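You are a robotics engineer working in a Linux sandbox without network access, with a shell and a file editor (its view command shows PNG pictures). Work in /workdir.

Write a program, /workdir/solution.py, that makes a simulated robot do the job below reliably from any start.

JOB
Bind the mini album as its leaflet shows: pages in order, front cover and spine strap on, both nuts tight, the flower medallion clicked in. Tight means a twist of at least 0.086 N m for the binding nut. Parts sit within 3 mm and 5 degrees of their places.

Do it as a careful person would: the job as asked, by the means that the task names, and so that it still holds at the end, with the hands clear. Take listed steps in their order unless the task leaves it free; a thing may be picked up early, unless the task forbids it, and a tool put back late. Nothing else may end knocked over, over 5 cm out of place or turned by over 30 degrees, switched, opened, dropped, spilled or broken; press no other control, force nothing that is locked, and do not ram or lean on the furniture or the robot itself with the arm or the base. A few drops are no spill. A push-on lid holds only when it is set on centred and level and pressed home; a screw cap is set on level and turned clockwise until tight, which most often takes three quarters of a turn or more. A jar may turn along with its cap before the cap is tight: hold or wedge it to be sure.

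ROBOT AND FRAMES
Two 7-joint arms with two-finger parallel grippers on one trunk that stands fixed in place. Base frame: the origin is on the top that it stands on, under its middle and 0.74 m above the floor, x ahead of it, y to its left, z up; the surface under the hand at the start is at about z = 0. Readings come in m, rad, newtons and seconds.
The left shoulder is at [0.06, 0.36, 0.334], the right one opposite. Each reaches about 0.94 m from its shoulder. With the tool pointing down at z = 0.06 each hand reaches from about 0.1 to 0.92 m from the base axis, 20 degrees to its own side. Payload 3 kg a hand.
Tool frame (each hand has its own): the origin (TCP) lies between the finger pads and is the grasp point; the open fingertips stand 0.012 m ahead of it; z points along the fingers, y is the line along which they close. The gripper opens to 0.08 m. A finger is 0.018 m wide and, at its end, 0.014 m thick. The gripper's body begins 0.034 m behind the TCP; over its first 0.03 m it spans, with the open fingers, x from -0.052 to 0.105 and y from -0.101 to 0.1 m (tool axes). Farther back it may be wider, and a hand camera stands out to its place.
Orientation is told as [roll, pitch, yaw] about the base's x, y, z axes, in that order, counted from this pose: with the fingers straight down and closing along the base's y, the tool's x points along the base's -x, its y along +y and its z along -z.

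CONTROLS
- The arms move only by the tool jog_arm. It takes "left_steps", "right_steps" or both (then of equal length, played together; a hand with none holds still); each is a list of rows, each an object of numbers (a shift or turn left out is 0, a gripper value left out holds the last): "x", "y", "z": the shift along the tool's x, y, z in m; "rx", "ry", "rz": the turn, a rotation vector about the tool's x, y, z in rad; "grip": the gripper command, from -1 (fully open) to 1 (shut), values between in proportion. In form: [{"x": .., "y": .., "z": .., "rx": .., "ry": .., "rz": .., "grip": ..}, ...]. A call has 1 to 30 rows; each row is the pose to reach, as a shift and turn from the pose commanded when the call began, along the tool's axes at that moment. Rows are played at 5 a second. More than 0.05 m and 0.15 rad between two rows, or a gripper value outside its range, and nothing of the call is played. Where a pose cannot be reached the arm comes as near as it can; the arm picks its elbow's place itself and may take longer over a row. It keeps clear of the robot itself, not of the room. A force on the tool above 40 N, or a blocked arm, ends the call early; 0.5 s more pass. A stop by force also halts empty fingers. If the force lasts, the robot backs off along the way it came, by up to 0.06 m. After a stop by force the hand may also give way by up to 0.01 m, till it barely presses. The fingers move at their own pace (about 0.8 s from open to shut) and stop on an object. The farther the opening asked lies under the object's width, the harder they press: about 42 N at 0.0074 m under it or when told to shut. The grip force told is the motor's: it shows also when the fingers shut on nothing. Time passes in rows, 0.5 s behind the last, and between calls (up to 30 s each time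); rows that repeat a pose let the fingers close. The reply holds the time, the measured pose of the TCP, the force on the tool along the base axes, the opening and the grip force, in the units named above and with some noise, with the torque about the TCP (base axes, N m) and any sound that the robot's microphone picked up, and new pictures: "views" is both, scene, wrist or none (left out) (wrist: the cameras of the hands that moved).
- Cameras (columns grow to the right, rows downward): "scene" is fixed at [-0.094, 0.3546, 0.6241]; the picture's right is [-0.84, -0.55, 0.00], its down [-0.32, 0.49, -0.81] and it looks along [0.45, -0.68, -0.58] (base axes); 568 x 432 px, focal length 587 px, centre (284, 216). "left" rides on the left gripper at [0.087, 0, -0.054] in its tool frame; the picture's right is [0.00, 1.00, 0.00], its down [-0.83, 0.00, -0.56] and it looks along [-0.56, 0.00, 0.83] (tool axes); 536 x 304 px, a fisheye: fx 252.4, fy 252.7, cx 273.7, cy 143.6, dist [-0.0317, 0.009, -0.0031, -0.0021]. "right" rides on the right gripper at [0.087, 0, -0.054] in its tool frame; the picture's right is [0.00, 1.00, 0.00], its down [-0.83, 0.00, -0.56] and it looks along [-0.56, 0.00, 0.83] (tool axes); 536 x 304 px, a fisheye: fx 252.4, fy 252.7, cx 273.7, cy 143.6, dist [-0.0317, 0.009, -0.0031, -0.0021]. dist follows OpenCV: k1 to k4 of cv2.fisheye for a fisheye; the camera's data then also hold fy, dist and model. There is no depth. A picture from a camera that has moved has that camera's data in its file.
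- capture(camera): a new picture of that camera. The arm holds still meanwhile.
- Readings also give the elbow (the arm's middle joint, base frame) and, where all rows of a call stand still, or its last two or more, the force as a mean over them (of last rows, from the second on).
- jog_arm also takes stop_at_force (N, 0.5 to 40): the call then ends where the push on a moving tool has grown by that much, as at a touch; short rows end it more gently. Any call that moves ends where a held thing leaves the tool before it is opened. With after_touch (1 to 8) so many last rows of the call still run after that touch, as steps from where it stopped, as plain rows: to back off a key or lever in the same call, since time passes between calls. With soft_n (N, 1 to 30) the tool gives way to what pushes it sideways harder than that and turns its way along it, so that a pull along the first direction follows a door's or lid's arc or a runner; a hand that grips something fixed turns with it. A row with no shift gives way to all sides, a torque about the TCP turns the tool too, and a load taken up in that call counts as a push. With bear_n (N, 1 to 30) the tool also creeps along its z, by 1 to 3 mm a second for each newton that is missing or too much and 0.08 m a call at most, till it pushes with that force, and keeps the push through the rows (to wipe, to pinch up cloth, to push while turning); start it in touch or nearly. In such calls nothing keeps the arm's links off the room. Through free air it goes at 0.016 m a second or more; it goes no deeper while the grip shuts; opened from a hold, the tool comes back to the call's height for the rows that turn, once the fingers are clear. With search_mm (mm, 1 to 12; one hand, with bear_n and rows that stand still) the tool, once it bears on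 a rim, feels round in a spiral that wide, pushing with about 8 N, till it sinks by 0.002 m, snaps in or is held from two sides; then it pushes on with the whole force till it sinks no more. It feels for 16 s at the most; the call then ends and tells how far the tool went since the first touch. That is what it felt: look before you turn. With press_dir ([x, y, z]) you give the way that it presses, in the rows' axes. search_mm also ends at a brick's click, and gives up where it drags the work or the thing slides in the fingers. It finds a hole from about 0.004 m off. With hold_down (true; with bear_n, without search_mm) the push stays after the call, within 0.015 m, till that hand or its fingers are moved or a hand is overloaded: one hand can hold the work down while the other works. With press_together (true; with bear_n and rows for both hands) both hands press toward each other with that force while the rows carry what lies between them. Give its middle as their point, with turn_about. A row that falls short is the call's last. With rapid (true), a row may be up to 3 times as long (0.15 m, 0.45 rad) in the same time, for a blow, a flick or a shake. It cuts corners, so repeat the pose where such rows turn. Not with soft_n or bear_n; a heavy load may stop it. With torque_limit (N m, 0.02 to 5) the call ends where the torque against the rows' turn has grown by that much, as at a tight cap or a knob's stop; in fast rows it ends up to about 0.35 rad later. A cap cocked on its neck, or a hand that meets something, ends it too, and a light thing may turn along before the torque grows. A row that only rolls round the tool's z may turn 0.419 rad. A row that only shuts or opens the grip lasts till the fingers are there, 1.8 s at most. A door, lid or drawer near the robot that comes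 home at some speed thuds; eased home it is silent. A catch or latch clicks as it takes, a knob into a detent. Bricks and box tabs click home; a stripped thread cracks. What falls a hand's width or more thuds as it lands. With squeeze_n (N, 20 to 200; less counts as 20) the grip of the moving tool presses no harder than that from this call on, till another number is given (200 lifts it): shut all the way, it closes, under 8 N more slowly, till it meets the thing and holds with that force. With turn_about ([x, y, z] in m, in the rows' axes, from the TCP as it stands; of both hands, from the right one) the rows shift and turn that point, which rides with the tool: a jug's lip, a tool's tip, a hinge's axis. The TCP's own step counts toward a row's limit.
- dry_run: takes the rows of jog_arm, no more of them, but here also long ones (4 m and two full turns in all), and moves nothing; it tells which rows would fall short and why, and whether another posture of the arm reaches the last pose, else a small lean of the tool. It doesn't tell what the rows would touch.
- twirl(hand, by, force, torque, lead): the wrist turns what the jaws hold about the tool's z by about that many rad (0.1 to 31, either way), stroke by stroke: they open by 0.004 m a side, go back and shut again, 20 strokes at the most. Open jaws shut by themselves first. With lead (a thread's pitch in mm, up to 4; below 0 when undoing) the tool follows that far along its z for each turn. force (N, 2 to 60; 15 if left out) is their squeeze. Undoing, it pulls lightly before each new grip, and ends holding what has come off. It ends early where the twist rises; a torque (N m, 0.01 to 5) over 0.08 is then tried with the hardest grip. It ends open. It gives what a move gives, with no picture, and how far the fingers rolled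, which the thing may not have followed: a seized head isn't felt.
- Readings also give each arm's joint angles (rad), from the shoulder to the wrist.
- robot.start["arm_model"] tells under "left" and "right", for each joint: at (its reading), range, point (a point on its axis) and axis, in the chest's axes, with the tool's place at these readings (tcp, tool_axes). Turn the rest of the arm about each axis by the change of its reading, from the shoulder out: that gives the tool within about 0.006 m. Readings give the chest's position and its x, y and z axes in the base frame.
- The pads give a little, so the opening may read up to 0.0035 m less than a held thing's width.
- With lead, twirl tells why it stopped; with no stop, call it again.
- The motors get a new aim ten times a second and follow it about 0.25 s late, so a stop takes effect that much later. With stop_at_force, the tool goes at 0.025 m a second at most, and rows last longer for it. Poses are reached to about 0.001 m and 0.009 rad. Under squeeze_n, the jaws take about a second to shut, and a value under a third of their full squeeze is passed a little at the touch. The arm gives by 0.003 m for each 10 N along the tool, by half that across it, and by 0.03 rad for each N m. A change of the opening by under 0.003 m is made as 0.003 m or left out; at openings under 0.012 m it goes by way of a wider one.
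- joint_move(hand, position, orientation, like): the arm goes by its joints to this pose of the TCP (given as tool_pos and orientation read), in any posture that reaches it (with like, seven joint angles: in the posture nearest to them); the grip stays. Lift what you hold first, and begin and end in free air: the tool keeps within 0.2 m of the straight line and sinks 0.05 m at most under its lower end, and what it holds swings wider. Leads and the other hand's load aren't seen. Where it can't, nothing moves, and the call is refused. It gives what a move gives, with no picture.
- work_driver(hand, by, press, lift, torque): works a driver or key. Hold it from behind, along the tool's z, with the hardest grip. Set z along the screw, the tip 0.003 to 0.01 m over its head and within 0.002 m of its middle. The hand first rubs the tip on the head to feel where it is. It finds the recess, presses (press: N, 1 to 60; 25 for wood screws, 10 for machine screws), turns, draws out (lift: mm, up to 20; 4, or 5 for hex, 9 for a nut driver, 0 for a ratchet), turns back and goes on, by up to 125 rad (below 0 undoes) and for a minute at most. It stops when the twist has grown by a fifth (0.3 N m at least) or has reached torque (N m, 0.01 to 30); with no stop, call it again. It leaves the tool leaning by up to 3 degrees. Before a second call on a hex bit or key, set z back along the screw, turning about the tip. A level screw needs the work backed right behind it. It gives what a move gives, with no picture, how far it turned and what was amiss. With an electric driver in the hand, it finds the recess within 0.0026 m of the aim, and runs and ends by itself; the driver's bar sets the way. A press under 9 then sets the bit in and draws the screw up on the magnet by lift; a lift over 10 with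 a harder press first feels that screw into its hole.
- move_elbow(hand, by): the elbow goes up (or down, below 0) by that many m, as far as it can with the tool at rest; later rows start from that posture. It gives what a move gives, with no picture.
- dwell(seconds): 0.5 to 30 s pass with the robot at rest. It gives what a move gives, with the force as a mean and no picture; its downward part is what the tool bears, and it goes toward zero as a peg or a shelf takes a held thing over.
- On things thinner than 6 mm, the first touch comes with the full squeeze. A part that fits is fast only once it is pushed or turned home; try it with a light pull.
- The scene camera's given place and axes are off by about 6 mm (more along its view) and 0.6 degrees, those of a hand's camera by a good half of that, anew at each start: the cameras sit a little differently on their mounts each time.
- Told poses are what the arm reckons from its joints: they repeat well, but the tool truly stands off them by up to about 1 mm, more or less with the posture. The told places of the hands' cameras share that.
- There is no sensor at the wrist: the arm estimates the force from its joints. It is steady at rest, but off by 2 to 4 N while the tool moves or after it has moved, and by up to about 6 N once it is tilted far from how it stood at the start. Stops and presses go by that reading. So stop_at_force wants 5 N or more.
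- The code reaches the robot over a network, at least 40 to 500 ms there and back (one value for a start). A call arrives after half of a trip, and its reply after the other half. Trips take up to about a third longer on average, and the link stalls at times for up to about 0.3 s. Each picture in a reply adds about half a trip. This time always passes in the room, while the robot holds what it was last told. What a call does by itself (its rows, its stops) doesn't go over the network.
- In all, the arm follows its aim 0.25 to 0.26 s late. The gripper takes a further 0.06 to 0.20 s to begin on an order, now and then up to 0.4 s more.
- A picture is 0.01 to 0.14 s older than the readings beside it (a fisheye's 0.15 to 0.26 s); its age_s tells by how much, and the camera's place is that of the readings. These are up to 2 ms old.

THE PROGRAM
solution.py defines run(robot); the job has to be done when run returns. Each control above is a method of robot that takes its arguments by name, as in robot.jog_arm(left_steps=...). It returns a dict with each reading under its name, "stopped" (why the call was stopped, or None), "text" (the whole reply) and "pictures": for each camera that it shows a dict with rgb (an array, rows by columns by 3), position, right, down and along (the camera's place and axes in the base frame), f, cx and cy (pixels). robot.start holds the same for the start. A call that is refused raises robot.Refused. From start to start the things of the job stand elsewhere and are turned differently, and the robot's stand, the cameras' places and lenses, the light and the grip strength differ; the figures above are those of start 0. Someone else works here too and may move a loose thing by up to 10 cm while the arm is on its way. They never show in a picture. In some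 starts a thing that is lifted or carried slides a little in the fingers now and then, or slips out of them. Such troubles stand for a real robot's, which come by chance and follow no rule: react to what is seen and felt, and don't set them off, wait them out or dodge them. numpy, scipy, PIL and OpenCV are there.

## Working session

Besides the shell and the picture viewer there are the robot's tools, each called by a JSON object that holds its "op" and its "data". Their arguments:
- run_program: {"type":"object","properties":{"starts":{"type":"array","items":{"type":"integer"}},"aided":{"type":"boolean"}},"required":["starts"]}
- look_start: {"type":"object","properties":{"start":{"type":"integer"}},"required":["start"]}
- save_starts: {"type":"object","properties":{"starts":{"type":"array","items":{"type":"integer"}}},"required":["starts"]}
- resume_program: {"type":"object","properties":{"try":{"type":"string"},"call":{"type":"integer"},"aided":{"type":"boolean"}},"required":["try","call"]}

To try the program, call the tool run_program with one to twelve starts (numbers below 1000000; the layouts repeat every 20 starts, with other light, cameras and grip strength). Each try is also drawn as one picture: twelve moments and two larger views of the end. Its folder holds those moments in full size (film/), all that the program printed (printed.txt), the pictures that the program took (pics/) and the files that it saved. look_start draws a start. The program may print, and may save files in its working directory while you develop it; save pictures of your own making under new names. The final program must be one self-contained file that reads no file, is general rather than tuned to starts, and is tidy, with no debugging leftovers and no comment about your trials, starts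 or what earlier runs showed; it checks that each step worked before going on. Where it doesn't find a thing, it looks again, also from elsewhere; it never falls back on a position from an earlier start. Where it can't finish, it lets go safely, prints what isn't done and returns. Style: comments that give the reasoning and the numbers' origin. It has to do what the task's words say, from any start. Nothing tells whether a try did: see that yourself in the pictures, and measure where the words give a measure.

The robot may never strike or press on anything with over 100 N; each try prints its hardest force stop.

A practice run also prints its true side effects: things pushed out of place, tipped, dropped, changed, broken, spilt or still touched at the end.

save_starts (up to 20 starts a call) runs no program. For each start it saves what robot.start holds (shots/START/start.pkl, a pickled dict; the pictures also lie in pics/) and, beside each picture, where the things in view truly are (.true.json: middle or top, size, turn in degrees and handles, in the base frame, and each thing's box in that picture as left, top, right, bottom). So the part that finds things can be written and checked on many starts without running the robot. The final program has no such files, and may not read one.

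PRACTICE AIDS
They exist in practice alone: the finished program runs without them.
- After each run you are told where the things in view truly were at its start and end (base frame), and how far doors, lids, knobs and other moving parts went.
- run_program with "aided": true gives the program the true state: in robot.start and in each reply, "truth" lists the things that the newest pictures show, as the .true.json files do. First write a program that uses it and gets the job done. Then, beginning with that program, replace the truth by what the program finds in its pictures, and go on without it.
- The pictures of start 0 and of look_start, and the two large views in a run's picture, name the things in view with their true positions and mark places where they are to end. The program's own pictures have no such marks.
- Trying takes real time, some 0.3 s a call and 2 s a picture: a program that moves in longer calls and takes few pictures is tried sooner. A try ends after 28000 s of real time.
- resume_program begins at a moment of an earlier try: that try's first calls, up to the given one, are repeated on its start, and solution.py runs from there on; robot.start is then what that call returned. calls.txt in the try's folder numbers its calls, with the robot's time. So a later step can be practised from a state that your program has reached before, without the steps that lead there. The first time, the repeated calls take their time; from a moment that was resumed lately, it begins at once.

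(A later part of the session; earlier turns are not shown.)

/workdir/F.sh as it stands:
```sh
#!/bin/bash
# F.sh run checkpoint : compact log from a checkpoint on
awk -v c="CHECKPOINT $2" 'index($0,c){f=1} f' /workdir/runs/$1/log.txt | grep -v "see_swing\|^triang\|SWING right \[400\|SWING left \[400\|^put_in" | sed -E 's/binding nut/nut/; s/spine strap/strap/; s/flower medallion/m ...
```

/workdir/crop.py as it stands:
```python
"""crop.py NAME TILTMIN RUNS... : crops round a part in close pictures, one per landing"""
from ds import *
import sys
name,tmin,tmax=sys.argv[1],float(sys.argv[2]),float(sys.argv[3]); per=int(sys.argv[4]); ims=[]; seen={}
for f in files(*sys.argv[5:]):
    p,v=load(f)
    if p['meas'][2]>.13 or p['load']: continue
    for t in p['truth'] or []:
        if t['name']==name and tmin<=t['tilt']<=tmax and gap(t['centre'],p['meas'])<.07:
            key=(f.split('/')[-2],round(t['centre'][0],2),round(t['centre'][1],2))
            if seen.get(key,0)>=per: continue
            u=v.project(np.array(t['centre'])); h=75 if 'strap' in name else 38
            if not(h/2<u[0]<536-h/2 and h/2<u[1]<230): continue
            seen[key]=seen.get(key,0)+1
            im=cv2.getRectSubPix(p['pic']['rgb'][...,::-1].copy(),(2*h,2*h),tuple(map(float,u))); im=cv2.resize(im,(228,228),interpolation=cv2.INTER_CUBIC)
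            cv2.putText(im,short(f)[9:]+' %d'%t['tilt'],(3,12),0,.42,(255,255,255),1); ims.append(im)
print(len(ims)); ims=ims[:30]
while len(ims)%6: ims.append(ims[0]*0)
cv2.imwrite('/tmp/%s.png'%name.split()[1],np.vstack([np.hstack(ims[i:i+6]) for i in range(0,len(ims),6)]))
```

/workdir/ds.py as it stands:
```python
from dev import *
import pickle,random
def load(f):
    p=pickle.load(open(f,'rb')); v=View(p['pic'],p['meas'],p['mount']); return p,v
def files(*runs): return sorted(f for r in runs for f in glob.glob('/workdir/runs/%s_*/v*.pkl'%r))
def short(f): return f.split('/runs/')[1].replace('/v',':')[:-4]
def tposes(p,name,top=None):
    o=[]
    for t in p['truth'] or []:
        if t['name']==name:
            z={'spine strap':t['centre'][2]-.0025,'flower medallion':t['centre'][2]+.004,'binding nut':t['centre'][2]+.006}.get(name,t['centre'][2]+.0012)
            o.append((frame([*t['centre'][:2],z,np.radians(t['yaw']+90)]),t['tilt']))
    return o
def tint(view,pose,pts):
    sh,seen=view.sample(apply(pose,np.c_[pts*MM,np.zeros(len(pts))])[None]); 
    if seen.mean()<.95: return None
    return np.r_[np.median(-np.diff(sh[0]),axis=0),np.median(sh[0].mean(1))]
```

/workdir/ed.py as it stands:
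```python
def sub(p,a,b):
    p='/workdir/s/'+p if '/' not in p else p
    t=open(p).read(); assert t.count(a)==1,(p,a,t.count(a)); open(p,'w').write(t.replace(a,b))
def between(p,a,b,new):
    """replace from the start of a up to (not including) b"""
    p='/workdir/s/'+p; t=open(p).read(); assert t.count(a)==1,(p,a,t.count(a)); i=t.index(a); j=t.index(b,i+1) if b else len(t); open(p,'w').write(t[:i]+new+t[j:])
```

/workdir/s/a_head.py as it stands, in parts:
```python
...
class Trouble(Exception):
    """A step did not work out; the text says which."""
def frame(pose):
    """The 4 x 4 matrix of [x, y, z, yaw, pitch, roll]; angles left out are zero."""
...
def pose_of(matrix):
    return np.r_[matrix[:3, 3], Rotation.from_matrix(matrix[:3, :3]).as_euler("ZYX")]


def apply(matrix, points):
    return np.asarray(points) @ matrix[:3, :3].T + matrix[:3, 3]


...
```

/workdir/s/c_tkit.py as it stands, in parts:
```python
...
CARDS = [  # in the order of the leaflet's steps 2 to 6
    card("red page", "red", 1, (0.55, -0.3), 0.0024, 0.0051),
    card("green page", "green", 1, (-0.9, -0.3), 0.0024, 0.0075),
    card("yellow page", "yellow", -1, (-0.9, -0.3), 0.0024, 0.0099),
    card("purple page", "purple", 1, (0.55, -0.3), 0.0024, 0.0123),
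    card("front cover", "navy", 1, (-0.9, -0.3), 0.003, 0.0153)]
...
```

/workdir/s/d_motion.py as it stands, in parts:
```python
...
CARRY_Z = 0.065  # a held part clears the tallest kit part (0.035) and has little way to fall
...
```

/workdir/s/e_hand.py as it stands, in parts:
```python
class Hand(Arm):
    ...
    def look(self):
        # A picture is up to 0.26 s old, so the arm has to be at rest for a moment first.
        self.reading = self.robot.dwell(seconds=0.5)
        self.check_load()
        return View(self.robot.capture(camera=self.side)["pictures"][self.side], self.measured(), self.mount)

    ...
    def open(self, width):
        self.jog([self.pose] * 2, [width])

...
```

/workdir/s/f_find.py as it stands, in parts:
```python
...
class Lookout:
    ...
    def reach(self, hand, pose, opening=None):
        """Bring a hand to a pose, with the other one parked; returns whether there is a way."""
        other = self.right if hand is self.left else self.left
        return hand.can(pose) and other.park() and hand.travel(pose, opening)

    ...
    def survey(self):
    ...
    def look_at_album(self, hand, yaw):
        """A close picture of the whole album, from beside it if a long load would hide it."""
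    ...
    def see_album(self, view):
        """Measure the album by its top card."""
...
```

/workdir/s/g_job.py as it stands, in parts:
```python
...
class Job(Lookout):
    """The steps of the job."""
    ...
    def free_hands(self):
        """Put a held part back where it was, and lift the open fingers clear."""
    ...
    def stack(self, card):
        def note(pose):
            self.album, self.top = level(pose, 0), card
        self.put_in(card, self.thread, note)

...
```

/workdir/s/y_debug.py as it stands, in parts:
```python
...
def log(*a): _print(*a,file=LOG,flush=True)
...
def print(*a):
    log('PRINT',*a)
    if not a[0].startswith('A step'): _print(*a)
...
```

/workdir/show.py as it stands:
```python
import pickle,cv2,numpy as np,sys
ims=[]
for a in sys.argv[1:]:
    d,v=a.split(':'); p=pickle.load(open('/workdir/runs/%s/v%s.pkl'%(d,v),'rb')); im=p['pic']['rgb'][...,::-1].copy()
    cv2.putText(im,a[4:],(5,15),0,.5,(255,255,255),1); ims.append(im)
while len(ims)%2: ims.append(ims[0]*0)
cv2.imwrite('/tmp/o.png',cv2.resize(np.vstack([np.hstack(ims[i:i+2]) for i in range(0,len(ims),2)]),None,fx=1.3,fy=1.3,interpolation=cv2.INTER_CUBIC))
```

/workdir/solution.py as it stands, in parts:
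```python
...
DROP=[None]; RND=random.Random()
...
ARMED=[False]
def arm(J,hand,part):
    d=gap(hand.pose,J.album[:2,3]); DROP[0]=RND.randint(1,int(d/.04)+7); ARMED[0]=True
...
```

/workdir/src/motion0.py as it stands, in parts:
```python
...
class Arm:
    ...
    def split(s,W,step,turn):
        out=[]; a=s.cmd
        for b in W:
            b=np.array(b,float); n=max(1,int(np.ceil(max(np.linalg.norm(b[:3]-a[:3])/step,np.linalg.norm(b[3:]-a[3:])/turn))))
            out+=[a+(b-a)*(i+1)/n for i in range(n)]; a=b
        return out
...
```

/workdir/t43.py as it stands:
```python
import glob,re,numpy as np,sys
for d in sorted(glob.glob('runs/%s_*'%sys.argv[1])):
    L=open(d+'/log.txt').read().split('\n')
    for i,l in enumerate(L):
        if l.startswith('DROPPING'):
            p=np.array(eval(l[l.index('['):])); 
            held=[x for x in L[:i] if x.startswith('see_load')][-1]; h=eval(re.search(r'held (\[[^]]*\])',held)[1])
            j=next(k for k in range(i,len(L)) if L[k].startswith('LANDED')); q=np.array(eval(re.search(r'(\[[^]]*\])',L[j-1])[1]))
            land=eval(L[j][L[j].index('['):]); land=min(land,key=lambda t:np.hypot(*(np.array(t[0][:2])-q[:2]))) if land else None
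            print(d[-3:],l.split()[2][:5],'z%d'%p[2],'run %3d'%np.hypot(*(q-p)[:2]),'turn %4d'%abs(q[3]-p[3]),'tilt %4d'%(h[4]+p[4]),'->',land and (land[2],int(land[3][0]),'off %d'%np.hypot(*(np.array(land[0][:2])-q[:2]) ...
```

```bash
cd /workdir
cat > e2.py <<'X'
from ed import *
between('f_find.py','    def look_at_album(','    def see_album(','''    def look_at_album(self, hand, yaw):
        """A close picture of the whole album, from beside it if a long load would hide it.

        A load is kept level if it can be, so that it lands flat should it slip.
        """
        sides = (0.09, -0.09) if hand.load and hand.load.period else (0, 0.05, -0.05)
        pitches = (pose_of(np.linalg.inv(hand.held))[4], 0) if hand.load and not hand.load.period else (0,)
        for pitch, turn, side, ahead in product(pitches, (0, -0.6, 0.6, -1.2, 1.2), sides, (0.02, 0)):
            stand = apply(frame(np.r_[self.album[:3, 3], yaw + turn]), [ahead, side, CARRY_Z])
            if self.reach(hand, np.r_[stand, yaw + turn, pitch, 0]):
                return hand.look()
        raise Trouble("the album cannot be looked at")

''')
X
python e2.py
cat s/y_drop.txt > s/z_8.py; cat >> s/z_8.py <<'X'
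def run(robot):
    RND.seed(repr(robot.start['left_tool_pos'])+repr(robot.start['pictures']['scene']['f'])+'a')
    J=Job(robot); J.survey()
    todo=set(CARDS)
    th=J.thread
    def thread(hand):
        if hand.load in todo: todo.remove(hand.load); arm(J,hand,hand.load)
        try: th(hand)
        finally: DROP[0]=None; ARMED[0]=False
    J.thread=thread
    for card in CARDS:
        try: J.stack(card)
        except Trouble: log('RESULT',card.name,'FAILED'); break
    J.free_hands(); robot.capture(camera='scene')
X
./mk.sh s/z_8.py && python -c "import solution"; ./F.sh 048_start200 medallion 170 | sed -n 2,45p | grep -v "^sight"
```

```text
  SWING left [202.3,-59.7,170,433,0,0] q3 0.087
  v064 t464 left [202.6,-59.7,71.9,433,-2,0] q3 0.02 o0.0215
  v065 t467 left [181.2,-14.7,72.1,433,-2,0] q3 0.03 o0.0215
close_in strap ('left',[0,0],[202.4,-59.2,17.6,430.3,-0,-0],T[203,-59,21],436,0,[16,25]))
shut [202.9,-58.5,30.9,435,-2,2] 0.0073 24.3 [1.3,-1.6,-2]
  v066 t479 left [202.9,-58.5,30.9,435,-2,2] q3 0.02 o0.0073
see_load strap held [0,0.5,-13.6,-0,2,-2] at [202.7,-58,17.3,435,-0,0] share 1.00 T[202,-59,21],436,0,[16,25])
PICKED strap 0
DROPPING strap [224,-76.5,65,277.7,-1.5,1.5]
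  v067 t486 left [245.7,-93.8,65.2,126,1,0] q3 0.08 o0.0222
LANDED strap [([219,-78,13],-69,0,[8,17])]
PRINT the strap has slipped out of the fingers
  v068 t489 left [299.1,-220.8,65.5,2,2,2] q3 0.10 o0.0222
see_album [279.2,-220.9,-3018] share 0.95 T[279,-221,12],-3019,0,[0,24])
  v069 t493 left [246,-93.7,65.4,126,0,3] q3 0.08 o0.0222
  v070 t500 left [218.9,-77.2,65.2,356,-33,0] q3 -0.00 o0.0222
  v071 t504 left [201.5,-30.3,64.6,356,-33,0] q3 -0.01 o0.0222
close_in strap ('left',[0,0],[218.8,-77.7,10,360.5,0,0],T[219,-78,13],367,0,[8,17]))
  JOG False row 4 (left: [218.9,-77.5,23.3,365.1,-4,3] [219,-77.7,28.4,363,-7,0] [2.1,-2.5,-1.5] []
PRINT the fingers have no room round the strap
  v072 t519 left [299.5,-220.1,64.8,4,5,-2] q3 0.10 o0.0222
see_album [279.3,-220.8,-3017.1] share 0.88 T[279,-221,12],-3019,0,[0,24])
  v073 t523 left [218.7,-76.8,64.7,362,4,-3] q3 0.04 o0.0222
  v074 t527 left [201.2,-30.6,64.9,362,4,-3] q3 0.05 o0.0222
close_in strap ('left',[0,0],[218.9,-77.9,10.1,359.1,0,0],T[219,-78,13],367,0,[8,17]))
  JOG False row 4 (left: [219.1,-77.8,24.1,361.4,-2,-6] [218.9,-78.6,28.1,359,-3,-3] [-0.2,-2.7,-1.4] []
  v075 t542 left [218.3,-77.4,65,5,2,0] q3 0.11 o0.0045
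  JOG False row 7 (left: [218.9,-77.9,14.1,0,0,0] [218.6,-78.2,29.3,5,2,2] [0.8,-0.2,-2] []
  JOG False row 10 (left: the force on the tool passed its limit  [296.1,-112.8,29.3,5,2,2] [240.7,-86.8,29.3,5,2,2] [-1.3,-2.1,1.4] []
drag strap [218.9,-77.9,10.1,359.1,0,0] [297.4,-112,2,365.6,0,0]
PRINT the fingers have no room round the strap
  v076 t556 left [299.4,-220.7,64.6,3,2,0] q3 0.10 o0.0045
see_album [279,-220.6,-3017.1] share 0.88 T[279,-221,12],-3019,0,[0,24])
  v077 t560 left [297.8,-111.9,65,361,0,0] q3 0.02 o0.0215
  v078 t567 left [238.4,-85.2,65.3,330,-18,2] q3 0.02 o0.0215
```

{"op": "run_program", "data": {"starts": [202,205,207,208,209,212,214,217,218,219], "aided": true}}

```text
start 202: the program ran to its end; ended at 501 s after 354 calls; force stops 0; side effects: none; picture: runs/049_start202/film.png
truly, at the start (base frame, m): album back cover middle [0.163, -0.083, 0.012], turned -94.0 degrees; album page middle [0.308, -0.297, 0.017], turned -90.0 degrees; album page middle [0.308, 0.055, 0.017], turned -90.0 degrees; album page middle [0.308, -0.209, 0.017], turned -90.0 degrees; album page middle [0.308, -0.033, 0.017], turned -90.0 degrees; album front cover middle [0.308, -0.121, 0.018], turned -90.0 degrees; spine strap middle [0.163, 0.062, 0.021], turned -69.0 degrees; flower medallion middle [0.181, 0.016, 0.02], turned -69.0 degrees; album leaflet middle [0.512, -0.001, 0.133], turned -94.0 degrees; brush glue middle [0.345, 0.22, 0.068], turned -90.0 degrees; page board middle [0.308, -0.121, 0.008], turned -90.0 degrees; navy card back middle [0.352, 0.29, 0.019], turned -90.0 degrees; inked core middle [0.28, 0.22, 0.02], turned -90.0 degrees; right layer board middle [0.275, 0.255, 0.022], turned -90.0 degrees
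truly, at the end (base frame, m): album back cover middle [0.164, -0.089, 0.012], turned -91.0 degrees; album page middle [0.164, -0.09, 0.004], turned -91.0 degrees; album page middle [0.198, -0.011, 0.006], turned -90.0 degrees; album page middle [0.308, -0.209, 0.017], turned -90.0 degrees; album page middle [0.308, -0.033, 0.017], turned -90.0 degrees; album front cover middle [0.308, -0.121, 0.018], turned -90.0 degrees; spine strap middle [0.166, 0.081, 0.021], turned -68.0 degrees; binding nut middle [0.105, -0.17, 0.014], turned 104.0 degrees; binding nut middle [0.117, -0.218, 0.014], turned 104.0 degrees; flower medallion middle [0.198, 0.026, 0.021], turned -168.0 degrees; trim board middle [0.175, 0.06, 0.008], turned -68.0 degrees; page board middle [0.308, -0.121, 0.008], turned -90.0 degrees; nut board middle [0.111, -0.194, 0.004], turned -76.0 degrees; glass cabochon middle [0.2, 0.22, 0.018], turned -90.0 degrees; inked core middle [0.28, 0.22, 0.02], turned -90.0 degrees; brush glue middle [0.345, 0.22, 0.068], turned -90.0 degrees

start 205: the program ran to its end; ended at 649 s after 490 calls; force stops 0; side effects: none; picture: runs/049_start205/film.png
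truly, at the start (base frame, m): album back cover middle [0.189, -0.06, 0.012], turned -102.0 degrees; album page middle [0.329, -0.326, 0.017], turned -88.0 degrees; album page middle [0.314, 0.026, 0.017], turned -88.0 degrees; album page middle [0.325, -0.238, 0.017], turned -88.0 degrees; album page middle [0.318, -0.062, 0.017], turned -88.0 degrees; album front cover middle [0.321, -0.15, 0.018], turned -88.0 degrees; spine strap middle [0.134, 0.087, 0.021], turned -93.0 degrees; flower medallion middle [0.132, 0.037, 0.02], turned -93.0 degrees; album leaflet middle [0.511, -0.019, 0.133], turned -93.0 degrees; brush glue middle [0.345, 0.22, 0.068], turned -90.0 degrees; page board middle [0.321, -0.15, 0.008], turned -88.0 degrees; navy card back middle [0.352, 0.29, 0.019], turned -90.0 degrees; inked core middle [0.28, 0.22, 0.02], turned -90.0 degrees; charm leaflet middle [0.534, 0.46, 0.133], turned -90.0 degrees; right layer board middle [0.275, 0.255, 0.022], turned -90.0 degrees; picture disc middle [0.28, 0.29, 0.019], turned -90.0 degrees
truly, at the end (base frame, m): album back cover middle [0.19, -0.058, 0.012], turned -102.0 degrees; album page middle [0.19, -0.059, 0.004], turned -102.0 degrees; album page middle [0.19, -0.058, 0.007], turned -102.0 degrees; album page middle [0.19, -0.059, 0.009], turned -102.0 degrees; album page middle [0.19, -0.059, 0.012], turned -102.0 degrees; album front cover middle [0.19, -0.059, 0.014], turned -102.0 degrees; spine strap middle [0.134, 0.087, 0.021], turned -92.0 degrees; binding nut middle [0.108, -0.16, 0.014], turned 84.0 degrees; binding nut middle [0.097, -0.195, 0.014], turned -125.0 degrees; flower medallion middle [0.132, 0.038, 0.02], turned -92.0 degrees; trim board middle [0.133, 0.061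, 0.008], turned -92.0 degrees; nut board middle [0.106, -0.185, 0.004], turned -96.0 degrees; page board middle [0.322, -0.152, 0.008], turned -88.0 degrees; glass cabochon middle [0.2, 0.22, 0.018], turned -90.0 degrees; inked core middle [0.28, 0.22, 0.02], turned -90.0 degrees; album leaflet middle [0.511, -0.019, 0.133], turned -93.0 degrees

start 207: the program ran to its end; ended at 660 s after 481 calls; force stops 0; side effects: none; picture: runs/049_start207/film.png
truly, at the start (base frame, m): album back cover middle [0.232, -0.121, 0.012], turned -92.0 degrees; album page middle [0.363, -0.314, 0.017], turned -92.0 degrees; album page middle [0.377, 0.038, 0.017], turned -92.0 degrees; album page middle [0.367, -0.226, 0.017], turned -92.0 degrees; album page middle [0.374, -0.05, 0.017], turned -92.0 degrees; album front cover middle [0.37, -0.138, 0.018], turned -92.0 degrees; spine strap middle [0.214, 0.071, 0.021], turned -126.0 degrees; binding nut middle [0.199, -0.264, 0.014], turned -168.0 degrees; binding nut middle [0.238, -0.295, 0.014], turned 120.0 degrees; flower medallion middle [0.185, 0.03, 0.02], turned -126.0 degrees; album leaflet middle [0.555, -0.053, 0.133], turned -93.0 degrees; brush glue middle [0.395, 0.22, 0.068], turned -90.0 degrees; page board middle [0.37, -0.138, 0.008], turned -92.0 degrees; nut board middle [0.226, -0.273, 0.004], turned -60.0 degrees; inked core middle [0.33, 0.22, 0.02], turned -90.0 degrees; navy card back middle [0.402, 0.29, 0.019], turned -90.0 degrees
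truly, at the end (base frame, m): album back cover middle [0.266, -0.048, 0.012], turned -86.0 degrees; album page middle [0.266, -0.047, 0.004], turned -86.0 degrees; album page middle [0.268, 0.009, 0.004], turned -85.0 degrees; album page middle [0.367, -0.226, 0.017], turned -92.0 degrees; album page middle [0.374, -0.05, 0.017], turned -92.0 degrees; album front cover middle [0.37, -0.138, 0.018], turned -92.0 degrees; spine strap middle [0.201, 0.122, 0.021], turned -108.0 degrees; binding nut middle [0.199, -0.264, 0.014], turned -168.0 degrees; binding nut middle [0.238, -0.295, 0.014], turned 120.0 degrees; flower medallion middle [0.186, 0.075, 0.02], turned -107.0 degrees; trim board middle [0.193, 0.099, 0.008], turned -107.0 degrees; page board middle [0.37, -0.138, 0.008], turned -92.0 degrees; glass cabochon middle [0.25, 0.22, 0.018], turned -90.0 degrees; inked core middle [0.33, 0.22, 0.02], turned -90.0 degrees; brush glue middle [0.395, 0.22, 0.068], turned -90.0 degrees; right layer board middle [0.325, 0.255, 0.022], turned -90.0 degrees

start 208: the program ran to its end; ended at 577 s after 451 calls; force stops 0; side effects: none; picture: runs/049_start208/film.png
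truly, at the start (base frame, m): album back cover middle [0.24, -0.078, 0.012], turned -82.0 degrees; album page middle [0.379, -0.328, 0.017], turned -87.0 degrees; album page middle [0.361, 0.024, 0.017], turned -87.0 degrees; album page middle [0.374, -0.24, 0.017], turned -87.0 degrees; album page middle [0.366, -0.064, 0.017], turned -87.0 degrees; album front cover middle [0.37, -0.152, 0.018], turned -87.0 degrees; spine strap middle [0.199, 0.094, 0.021], turned -93.0 degrees; binding nut middle [0.132, -0.204, 0.014], turned 88.0 degrees; binding nut middle [0.15, -0.233, 0.014], turned 9.0 degrees; flower medallion middle [0.197, 0.044, 0.02], turned -93.0 degrees; album leaflet middle [0.565, -0.138, 0.133], turned -86.0 degrees; brush glue middle [0.395, 0.22, 0.068], turned -90.0 degrees; page board middle [0.37, -0.152, 0.008], turned -87.0 degrees; inked core middle [0.33, 0.22, 0.02], turned -90.0 degrees; navy card back middle [0.402, 0.29, 0.019], turned -90.0 degrees; right layer board middle [0.325, 0.255, 0.022], turned -90.0 degrees
truly, at the end (base frame, m): album back cover middle [0.242, -0.079, 0.012], turned -82.0 degrees; album page middle [0.242, -0.079, 0.004], turned -82.0 degrees; album page middle [0.242, -0.079, 0.007], turned -82.0 degrees; album page middle [0.282, -0.013, 0.001], turned -89.0 degrees; album page middle [0.388, -0.064, 0.017], turned -91.0 degrees; album front cover middle [0.387, -0.152, 0.018], turned -91.0 degrees; spine strap middle [0.196, 0.104, 0.021], turned -86.0 degrees; binding nut middle [0.132, -0.204, 0.014], turned 88.0 degrees; binding nut middle [0.15, -0.233, 0.014], turned 9.0 degrees; flower medallion middle [0.199, 0.055, 0.02], turned -85.0 degrees; trim board middle [0.198, 0.08, 0.008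], turned -85.0 degrees; page board middle [0.388, -0.152, 0.008], turned -92.0 degrees; glass cabochon middle [0.25, 0.22, 0.018], turned -90.0 degrees; inked core middle [0.33, 0.22, 0.02], turned -90.0 degrees; brush glue middle [0.395, 0.22, 0.068], turned -90.0 degrees; nut board middle [0.132, -0.229, 0.004], turned -92.0 degrees

start 209: the program ran to its end; ended at 560 s after 328 calls; force stops 0; side effects: none; picture: runs/049_start209/film.png
truly, at the start (base frame, m): album back cover middle [0.231, -0.104, 0.012], turned -17.0 degrees; album page middle [0.379, -0.292, 0.017], turned -92.0 degrees; album page middle [0.388, 0.06, 0.017], turned -92.0 degrees; album page middle [0.381, -0.204, 0.017], turned -92.0 degrees; album page middle [0.386, -0.028, 0.017], turned -92.0 degrees; album front cover middle [0.384, -0.116, 0.018], turned -92.0 degrees; spine strap middle [0.202, 0.106, 0.021], turned -116.0 degrees; binding nut middle [0.25, -0.224, 0.014], turned -42.0 degrees; binding nut middle [0.245, -0.305, 0.014], turned 10.0 degrees; flower medallion middle [0.18, 0.061, 0.02], turned -116.0 degrees; brush glue middle [0.395, 0.22, 0.068], turned -90.0 degrees; album leaflet middle [0.578, -0.149, 0.133], turned -88.0 degrees; navy card back middle [0.402, 0.29, 0.019], turned -90.0 degrees; inked core middle [0.33, 0.22, 0.02], turned -90.0 degrees; right layer board middle [0.325, 0.255, 0.022], turned -90.0 degrees; picture disc middle [0.33, 0.29, 0.019], turned -90.0 degrees
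truly, at the end (base frame, m): album back cover middle [0.191, -0.074, 0.012], turned 1.0 degrees; album page middle [0.191, -0.074, 0.004], turned 1.0 degrees; album page middle [0.147, -0.002, 0.006], turned -53.0 degrees; album page middle [0.38, -0.204, 0.017], turned -91.0 degrees; album page middle [0.386, -0.028, 0.017], turned -92.0 degrees; album front cover middle [0.384, -0.116, 0.018], turned -92.0 degrees; spine strap middle [0.185, 0.126, 0.021], turned -136.0 degrees; binding nut middle [0.25, -0.224, 0.014], turned -42.0 degrees; binding nut middle [0.245, -0.305, 0.014], turned 10.0 degrees; trim board middle [0.165, 0.11, 0.008], turned -136.0 degrees; glass cabochon middle [0.25, 0.22, 0.018], turned -90.0 degrees; page board middle [0.384, -0.116, 0.008], turned -92.0 degrees; inked core middle [0.33, 0.22, 0.02], turned -90.0 degrees; nut board middle [0.258, -0.266, 0.004], turned -96.0 degrees; brass bezel middle [0.259, 0.29, 0.012], turned -90.0 degrees; right layer board middle [0.325, 0.255, 0.022], turned -90.0 degrees

start 212: the program ran to its end; ended at 586 s after 430 calls; force stops 0; side effects: none; picture: runs/049_start212/film.png
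truly, at the start (base frame, m): album back cover middle [0.128, -0.079, 0.012], turned 162.0 degrees; album page middle [0.323, -0.248, 0.017], turned -91.0 degrees; album page middle [0.331, 0.104, 0.017], turned -91.0 degrees; album page middle [0.325, -0.16, 0.017], turned -91.0 degrees; album page middle [0.329, 0.016, 0.017], turned -91.0 degrees; album front cover middle [0.327, -0.072, 0.018], turned -91.0 degrees; spine strap middle [0.188, 0.117, 0.021], turned -110.0 degrees; binding nut middle [0.18, -0.228, 0.014], turned 16.0 degrees; binding nut middle [0.197, -0.262, 0.014], turned 87.0 degrees; flower medallion middle [0.171, 0.07, 0.02], turned -110.0 degrees; album leaflet middle [0.501, -0.03, 0.133], turned -89.0 degrees; brush glue middle [0.345, 0.22, 0.068], turned -90.0 degrees; navy card back middle [0.352, 0.29, 0.019], turned -90.0 degrees; inked core middle [0.28, 0.22, 0.02], turned -90.0 degrees; page board middle [0.327, -0.072, 0.008], turned -91.0 degrees; charm leaflet middle [0.534, 0.46, 0.133], turned -90.0 degrees
truly, at the end (base frame, m): album back cover middle [0.126, -0.078, 0.012], turned 161.0 degrees; album page middle [0.125, -0.078, 0.004], turned 161.0 degrees; album page middle [0.126, -0.078, 0.007], turned 161.0 degrees; album page middle [0.126, -0.078, 0.009], turned 161.0 degrees; album page middle [0.125, -0.078, 0.012], turned 161.0 degrees; album front cover middle [0.126, -0.078, 0.014], turned 161.0 degrees; spine strap middle [0.188, 0.117, 0.021], turned -110.0 degrees; binding nut middle [0.18, -0.228, 0.014], turned 16.0 degrees; binding nut middle [0.197, -0.262, 0.014], turned 87.0 degrees; flower medallion middle [0.171, 0.07, 0.02], turned -110.0 degrees; trim board middle [0.179, 0.093, 0.008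], turned -110.0 degrees; nut board middle [0.198, -0.237, 0.004], turned -93.0 degrees; page board middle [0.325, -0.074, 0.008], turned -91.0 degrees; glass cabochon middle [0.2, 0.22, 0.018], turned -90.0 degrees; inked core middle [0.28, 0.22, 0.02], turned -90.0 degrees; right layer board middle [0.275, 0.255, 0.022], turned -90.0 degrees

start 214: the program ran to its end; ended at 805 s after 519 calls; force stops 0; side effects: none; picture: runs/049_start214/film.png
truly, at the start (base frame, m): album back cover middle [0.23, -0.324, 0.012], turned 176.0 degrees; album page middle [0.417, -0.516, 0.017], turned -93.0 degrees; album page middle [0.437, -0.165, 0.017], turned -93.0 degrees; album page middle [0.422, -0.428, 0.017], turned -93.0 degrees; album page middle [0.432, -0.252, 0.017], turned -93.0 degrees; album front cover middle [0.427, -0.34, 0.018], turned -93.0 degrees; spine strap middle [0.244, -0.139, 0.021], turned -63.0 degrees; binding nut middle [0.223, -0.507, 0.014], turned 168.0 degrees; binding nut middle [0.219, -0.536, 0.014], turned 76.0 degrees; flower medallion middle [0.267, -0.183, 0.02], turned -63.0 degrees; brush glue middle [0.445, -0.03, 0.068], turned -90.0 degrees; album leaflet middle [0.614, -0.282, 0.133], turned -92.0 degrees; navy card back middle [0.452, 0.04, 0.019], turned -90.0 degrees; page board middle [0.427, -0.34, 0.008], turned -93.0 degrees; nut board middle [0.225, -0.512, 0.004], turned -104.0 degrees; inked core middle [0.38, -0.03, 0.02], turned -90.0 degrees
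truly, at the end (base frame, m): album back cover middle [0.327, -0.284, 0.012], turned 175.0 degrees; album page middle [0.327, -0.283, 0.004], turned 175.0 degrees; album page middle [0.327, -0.283, 0.007], turned 175.0 degrees; album page middle [0.327, -0.283, 0.009], turned 175.0 degrees; album page middle [0.327, -0.284, 0.012], turned 175.0 degrees; album front cover middle [0.327, -0.283, 0.014], turned 175.0 degrees; spine strap middle [0.244, -0.139, 0.021], turned -63.0 degrees; binding nut middle [0.223, -0.507, 0.014], turned 168.0 degrees; binding nut middle [0.219, -0.536, 0.014], turned 76.0 degrees; flower medallion middle [0.267, -0.183, 0.02], turned -63.0 degrees; page board middle [0.426, -0.341, 0.008], turned -93.0 degrees; trim board middle [0.256, -0.162, 0.008], turned -63.0 degrees; glass cabochon middle [0.3, -0.03, 0.018], turned -90.0 degrees; inked core middle [0.38, -0.03, 0.02], turned -90.0 degrees; nut board middle [0.225, -0.512, 0.004], turned -104.0 degrees; brush glue middle [0.445, -0.03, 0.068], turned -90.0 degrees

start 217: the program ran to its end; ended at 647 s after 506 calls; force stops 0; side effects: none; picture: runs/049_start217/film.png
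truly, at the start (base frame, m): album back cover middle [0.283, -0.132, 0.012], turned -89.0 degrees; album page middle [0.433, -0.336, 0.017], turned -87.0 degrees; album page middle [0.413, 0.016, 0.017], turned -87.0 degrees; album page middle [0.428, -0.248, 0.017], turned -87.0 degrees; album page middle [0.418, -0.072, 0.017], turned -87.0 degrees; album front cover middle [0.423, -0.16, 0.018], turned -87.0 degrees; spine strap middle [0.184, 0.007, 0.021], turned -104.0 degrees; binding nut middle [0.3, -0.224, 0.014], turned 78.0 degrees; binding nut middle [0.274, -0.267, 0.014], turned 78.0 degrees; flower medallion middle [0.172, -0.042, 0.02], turned -104.0 degrees; brush glue middle [0.445, 0.17, 0.068], turned -90.0 degrees; album leaflet middle [0.619, -0.149, 0.133], turned -86.0 degrees; navy card back middle [0.452, 0.24, 0.019], turned -90.0 degrees; inked core middle [0.38, 0.17, 0.02], turned -90.0 degrees; right layer board middle [0.375, 0.205, 0.022], turned -90.0 degrees; picture disc middle [0.38, 0.24, 0.019], turned -90.0 degrees
truly, at the end (base frame, m): album back cover middle [0.284, -0.134, 0.012], turned -89.0 degrees; album page middle [0.283, -0.134, 0.004], turned -89.0 degrees; album page middle [0.283, -0.134, 0.007], turned -89.0 degrees; album page middle [0.285, -0.134, 0.009], turned -88.0 degrees; album page middle [0.284, -0.134, 0.012], turned -89.0 degrees; album front cover middle [0.284, -0.135, 0.014], turned -89.0 degrees; spine strap middle [0.184, 0.007, 0.021], turned -104.0 degrees; binding nut middle [0.3, -0.224, 0.014], turned 78.0 degrees; binding nut middle [0.274, -0.267, 0.014], turned 78.0 degrees; flower medallion middle [0.172, -0.042, 0.02], turned -104.0 degrees; nut board middle [0.279, -0.243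, 0.004], turned -102.0 degrees; page board middle [0.423, -0.16, 0.008], turned -87.0 degrees; trim board middle [0.178, -0.018, 0.008], turned -104.0 degrees; glass cabochon middle [0.3, 0.17, 0.018], turned -90.0 degrees; inked core middle [0.38, 0.17, 0.02], turned -90.0 degrees; album leaflet middle [0.619, -0.149, 0.133], turned -86.0 degrees

start 218: the program ran to its end; ended at 432 s after 274 calls; force stops 2, the hardest at 40 N; side effects: none; picture: runs/049_start218/film.png
truly, at the start (base frame, m): album back cover middle [0.232, -0.115, 0.012], turned -82.0 degrees; album page middle [0.357, -0.249, 0.017], turned -91.0 degrees; album page middle [0.366, 0.103, 0.017], turned -91.0 degrees; album page middle [0.359, -0.161, 0.017], turned -91.0 degrees; album page middle [0.363, 0.015, 0.017], turned -91.0 degrees; album front cover middle [0.361, -0.073, 0.018], turned -91.0 degrees; spine strap middle [0.182, 0.072, 0.021], turned -73.0 degrees; binding nut middle [0.203, -0.205, 0.014], turned 97.0 degrees; binding nut middle [0.21, -0.254, 0.014], turned 97.0 degrees; flower medallion middle [0.197, 0.025, 0.02], turned -73.0 degrees; album leaflet middle [0.546, -0.056, 0.133], turned -90.0 degrees; brush glue middle [0.395, 0.22, 0.068], turned -90.0 degrees; navy card back middle [0.402, 0.29, 0.019], turned -90.0 degrees; inked core middle [0.33, 0.22, 0.02], turned -90.0 degrees; page board middle [0.361, -0.073, 0.008], turned -91.0 degrees; right layer board middle [0.325, 0.255, 0.022], turned -90.0 degrees
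truly, at the end (base frame, m): album back cover middle [0.233, -0.117, 0.012], turned -82.0 degrees; album page middle [0.243, -0.056, 0.001], turned -82.0 degrees; album page middle [0.366, 0.103, 0.017], turned -91.0 degrees; album page middle [0.359, -0.161, 0.017], turned -91.0 degrees; album page middle [0.363, 0.015, 0.017], turned -91.0 degrees; album front cover middle [0.361, -0.073, 0.018], turned -91.0 degrees; spine strap middle [0.182, 0.073, 0.021], turned -72.0 degrees; binding nut middle [0.203, -0.205, 0.014], turned 97.0 degrees; binding nut middle [0.21, -0.254, 0.014], turned 97.0 degrees; flower medallion middle [0.197, 0.025, 0.02], turned -72.0 degrees; trim board middle [0.19, 0.048, 0.008], turned -72.0 degrees; page board middle [0.361, -0.073, 0.008], turned -91.0 degrees; nut board middle [0.206, -0.229, 0.004], turned -83.0 degrees; glass cabochon middle [0.25, 0.22, 0.018], turned -90.0 degrees; inked core middle [0.33, 0.22, 0.02], turned -90.0 degrees; album leaflet middle [0.546, -0.056, 0.133], turned -90.0 degrees

start 219: the program ran to its end; ended at 978 s after 680 calls; force stops 0; side effects: none; picture: runs/049_start219/film.png
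truly, at the start (base frame, m): album back cover middle [0.159, -0.081, 0.012], turned -80.0 degrees; album page middle [0.313, -0.33, 0.017], turned -94.0 degrees; album page middle [0.339, 0.021, 0.017], turned -94.0 degrees; album page middle [0.32, -0.242, 0.017], turned -94.0 degrees; album page middle [0.333, -0.066, 0.017], turned -94.0 degrees; album front cover middle [0.326, -0.154, 0.018], turned -94.0 degrees; spine strap middle [0.17, 0.124, 0.021], turned -110.0 degrees; binding nut middle [0.123, -0.171, 0.014], turned 86.0 degrees; binding nut middle [0.119, -0.221, 0.014], turned 86.0 degrees; flower medallion middle [0.153, 0.077, 0.02], turned -110.0 degrees; album leaflet middle [0.515, -0.095, 0.133], turned -89.0 degrees; brush glue middle [0.345, 0.22, 0.068], turned -90.0 degrees; page board middle [0.326, -0.154, 0.008], turned -94.0 degrees; navy card back middle [0.352, 0.29, 0.019], turned -90.0 degrees
truly, at the end (base frame, m): album back cover middle [0.161, -0.088, 0.012], turned -81.0 degrees; album page middle [0.161, -0.088, 0.004], turned -81.0 degrees; album page middle [0.16, -0.088, 0.007], turned -81.0 degrees; album page middle [0.16, -0.087, 0.009], turned -81.0 degrees; album page middle [0.161, -0.087, 0.012], turned -81.0 degrees; album front cover middle [0.162, -0.088, 0.014], turned -81.0 degrees; spine strap middle [0.169, 0.128, 0.021], turned -110.0 degrees; binding nut middle [0.123, -0.171, 0.014], turned 86.0 degrees; binding nut middle [0.119, -0.221, 0.014], turned 86.0 degrees; flower medallion middle [0.152, 0.081, 0.02], turned -110.0 degrees; nut board middle [0.121, -0.196, 0.004], turned -94.0 degrees; page board middle [0.326, -0.154, 0.008], turned -94.0 degrees; trim board middle [0.16, 0.104,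 0.008], turned -110.0 degrees; glass cabochon middle [0.2, 0.22, 0.018], turned -90.0 degrees; inked core middle [0.28, 0.22, 0.02], turned -90.0 degrees; album leaflet middle [0.515, -0.095, 0.133], turned -89.0 degrees
```

```bash
cd /workdir; cat > dsum.py <<'X'
import glob,re,sys
S={'the fingers have no room':'ROOM','the fingers missed':'MISS','not to be found':'LOST','album is not where':'ALB','beside its place':'BESIDE','does not find':'NOFIND','sticks on':'STICK','stopped on its way':'STOP','met something':'MET','slipped':'/','no way to':'NOWAY','does not reach':'NOREACH'}
for d in sorted(glob.glob('runs/%s_*'%sys.argv[1])):
    o=[]
    for l in open(d+'/log.txt'):
        if l.startswith('LANDED'):
            t=[x for x in eval(l[l.index('['):])]; t=max(t,key=lambda x:x[2]) if t else None
            o.append('\n   '+l.split()[1]+('(%d,z%d)'%(t[2],t[3][1]) if t else '(?)'))
        elif l.startswith('PRINT'): o.append(next((v for k,v in S.items() if k in l),l[6:70].strip()))
        elif l.startswith(('drag','slide','turn_over','nudge')): o.append(l.split()[0]+('-' if 'False' in l else ''))
        elif l.startswith(('RESULT','Trace')): o.append(l.strip())
        elif 'passed its limit' in l: o.append('FORCE')
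    print(d[5:],' '.join(o).replace('\n   ',' | '))
X
python dsum.py 049
```

```text
049_start202  | red(?) /  | green(27,z28) / drag ROOM drag ROOM ROOM drag ROOM ROOM drag ROOM ROOM drag ROOM ROOM RESULT green page FAILED
049_start205  | red(?) /  | green(12,z24) /  | yellow(0,z6) /  | purple(0,z19) /  | front(0,z11) / ROOM drag ROOM
049_start207  | red(23,z41) /  | green(34,z34) / drag- drag- drag- drag- drag- drag- drag ROOM drag ROOM ROOM drag ROOM ROOM drag ROOM ROOM drag ROOM ROOM RESULT green page FAILED
049_start208  | red(22,z40) /  | green(5,z19) /  | yellow(25,z27) / drag ROOM drag ROOM ROOM drag ROOM ROOM drag ROOM ROOM drag ROOM ROOM RESULT yellow page FAILED
049_start209  | red(?) /  | green(6,z14) / ROOM drag ROOM ROOM drag ROOM ROOM drag ROOM ROOM drag- ROOM drag- ROOM RESULT green page FAILED
049_start212  | red(12,z24) /  | green(12,z26) /  | yellow(10,z21) /  | purple(0,z22) /  | front(5,z12) /
049_start214 slide  | red(2,z23) / / ROOM  | green(0,z21) /  | yellow(2,z23) / drag  | purple(3,z23) /  | front(0,z19) /
049_start217  | red(?) /  | green(12,z24) /  | yellow(0,z6) /  | purple(?) / STICK  | front(3,z21) /
049_start218  | red(0,z3) / ROOM FORCE drag ROOM ROOM drag ROOM ROOM drag ROOM ROOM FORCE drag ROOM ROOM RESULT red page FAILED
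049_start219  | red(0,z3) / ROOM drag ROOM ROOM drag ROOM ROOM drag ROOM  | green(10,z19) /  | yellow(0,z6) /  | purple(0,z6) / ROOM drag ROOM ROOM drag ROOM ROOM  | front(0,z3) / ROOM drag ROOM
```

```bash
cd /workdir && for s in 218:survey 202:red 208:green; do ./F.sh 049_start${s%:*} ${s#*:} 150 | awk '/LANDED/{f=1} f' | grep -E "^drag|JOG|^close_in|ROOM|^  v" | awk '/^  v/{v=$1; next} {print v,$0}' | sed -E 's/(red|green|yellow) page //' | head -12; echo; done
```

```text
v018 close_in ('left',[0,0],[240.6,-36.7,2.1,138.5,0,0],T[240,-36,1],140,0,[0,3]))
v018   JOG False row 2 (left: [237,-37.2,19.5,136.1,2,2] [236.6,-36.8,20.2,141,-2,0] [0.2,-1.8,1.6] []
v020 close_in ('left',[0,0],[240.7,-36.7,2.2,139.6,0,0],T[240,-36,1],140,0,[0,3]))
v020   JOG False row 2 (left: [237.6,-37,14,137.9,-2,-1] [236.3,-37.7,19.5,145,2,9] [-0.6,-2.3,0.4] []
v021   JOG False row 10 (left: the force on the tool passed its limit  [240.7,-36.7,6.2,-0,0,0] [240.9,-36.9,15.2,-2,-1,0] [-1,-3.3,-0.2] []
v021 drag [240.7,-36.7,2.2,139.6,0,0] [260.6,-33.9,2.4,138.5,0,0]
v023 close_in ('left',[0,0],[256.6,-35.3,2.6,134.6,0,0],T[256,-35,1],140,0,[0,3]))
v023   JOG False row 2 (left: [252.9,-35.5,14.1,136.7,3,0] [252.5,-36.3,19.8,129,-2,9] [-1.8,-2.2,0.2] []
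v025 close_in ('left',[0,0],[256.4,-35.4,2.5,134.2,0,0],T[256,-35,1],140,0,[0,3]))
v025   JOG False row 2 (left: [252.2,-36.2,14.2,135.5,0,2] [252.2,-36.4,20,133,0,0] [-1.4,-1.4,-0.7] []
v026   JOG False row 11 (left: [256.4,-35.4,6.5,-0,0,0] [256.1,-35.1,14.7,0,2,-2] [-0.2,-2.6,0.8] []
v026 drag [256.4,-35.4,2.5,134.2,0,0] [239.6,-57.8,2.4,136.2,0,0]

   JOG True  [183.2,-83.4,65,0,0,0] [183.5,-83.6,64.9,-2,-2,-1] [-0.2,0.6,-1] ['head pan,tilt: [-0.251,1.189]']
v029   JOG True  [187.7,5.7,65,-59,0,0] [187.6,5.8,65.2,-57,-4,-3] [-1.8,-0.2,0.1] ['head pan,tilt: [-0.251,1.189]']
v030   JOG True  [190.6,55.6,65,-59,0,0] [191.2,55.7,65,-57,-4,-3] [-1.9,0.2,0.1] ['head pan,tilt: [-0.251,1.189]']
v031   JOG True  [184.7,-44.2,65,-59,0,0] [184.9,-44.4,64.9,-59,0,3] [-2.1,-0.7,-0.3] ['head pan,tilt: [-0.251,1.189]']
v032   JOG True  [190.3,-19.4,66.5,0,0,0] [190.9,-19.3,66.6,-2,-2,-4] [-2,0.5,-0.7] ['head pan,tilt: [-0.251,1.189]']
v033   JOG True  [190.3,-19.4,42.5,0,0,0] [190.2,-19,42.7,-2,0,-4] [-1.5,-0.4,0.4] ['head pan,tilt: [-0.251,1.189]']
v033   JOG False row 8 (left: [190.3,-19.4,18.5,0,0,0] [190.1,-19.5,33.6,-2,0,-2] [-1.2,-0.3,0.3] ['head pan,tilt: [-0.251,1.189]']
v033   JOG True  [197,1.8,33.6,-2,0,-2] [197.5,0.4,22.5,-2,0,-5] [-2.4,-3.3,6.8] ['head pan,tilt: [-0.251,1.189]']
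v033   JOG True  [197,1.8,63.6,-2,0,-2] [197.3,1.9,49.3,-2,-2,-4] [-0.9,-0.2,0] ['head pan,tilt: [-0.251,1.189]']
v033   JOG True  [197.3,1.9,61.3,-2,-2,-4] [197.5,2.3,61.1,-2,0,-4] [-2.2,-0.5,0.3] ['head pan,tilt: [-0.251,1.189]']
v033   JOG True  [197.3,1.9,65,-2,-2,-4] [197.4,2.2,64.6,-2,0,-4] [-1.4,-0.6,0.5] ['head pan,tilt: [-0.251,1.189]']
v033 drag [190.3,-19.4,14.5,149.8,-4.2,458.9] [196.9,2,2.4,150.8,0,0]

v048   JOG False row 8 (left: [240.6,-28.2,18.2,-0,0,0] [240.5,-29.5,34.3,-3,-2,-5] [0.7,-1.2,4.3] []
v048 drag [240.6,-28.2,14.2,129.6,-4.6,-434.5] [248,-7.4,2.4,131.5,0,0]
v050 close_in ('left',[0,0],[240.6,-25.9,6.6,133.9,-2.7,-149.5],T[240,-26,6],140,9,[0,11]))
v050   JOG False row 2 (left: [236.4,-25.3,23.3,131.8,-3.5,-152] [236.8,-25.3,27.4,136,-2,-145] [1.4,-1.9,1.8] []
v052 close_in ('left',[0,0],[240.4,-26,6.5,133.1,-1.1,-152.5],T[240,-26,6],140,9,[0,11]))
v052   JOG False row 2 (left: [236.8,-25.9,23.7,133.2,2.8,-152.9] [236.3,-26,27.7,131,0,-152] [0.6,-1.8,1.3] []
v053   JOG False row 10 (left: [240.4,-26,10.5,-0,0,0] [240.8,-27.3,21.3,2,-2,-4] [1.4,1.5,3.3] []
v053 drag [240.4,-26,6.5,133.1,-1.1,-152.5] [247.7,-4.6,2.4,133.1,0,0]
v055 close_in ('left',[0,0],[244.3,-16,2,133.9,0,0],T[243,-16,1],140,0,[0,3]))
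v055   JOG False row 1 (left: [240,-15.7,12.6,139.8,-2,-1] [240.7,-16.9,20.4,134,0,1] [2.2,-0.1,2.5] []
v057 close_in ('left',[0,0],[244.4,-16,2.1,133.8,0,0],T[243,-16,1],140,0,[0,3]))
v057   JOG False row 2 (left: [239.9,-17.3,19,129.5,0,5] [239.7,-17.6,20.3,138,-3,5] [1.1,0.3,1.2] []
```

```bash
cd /workdir && python show.py 049_start218:018 049_start218:023 049_start202:029 049_start202:036 049_start208:047 049_start208:055; grep -n "head pan" runs/049_start202/log.txt | head -2 | cut -c1-200; grep -l "head pan" runs/*/log.txt
```

```text
1:  JOG True  [557.6, 50.5, 287.1, 2.0, 0.0, 0.0] [557.6, 50.5, 287.1, 2.0, 0.0, 0.0] [-0.1, 0.2, 0.0] ['head pan, tilt: [-0.251, 1.189]']
2:  JOG True  [400.0, 360.1, 500.0, 0.0, 0.0, 0.0] [399.4, 360.2, 499.9, 2.0, -3.0, -3.0] [-2.1, -0.6, -0.5] ['head pan, tilt: [-0.251, 1.189]']
runs/038_start12/log.txt
runs/048_start216/log.txt
runs/049_start202/log.txt
runs/049_start205/log.txt
```

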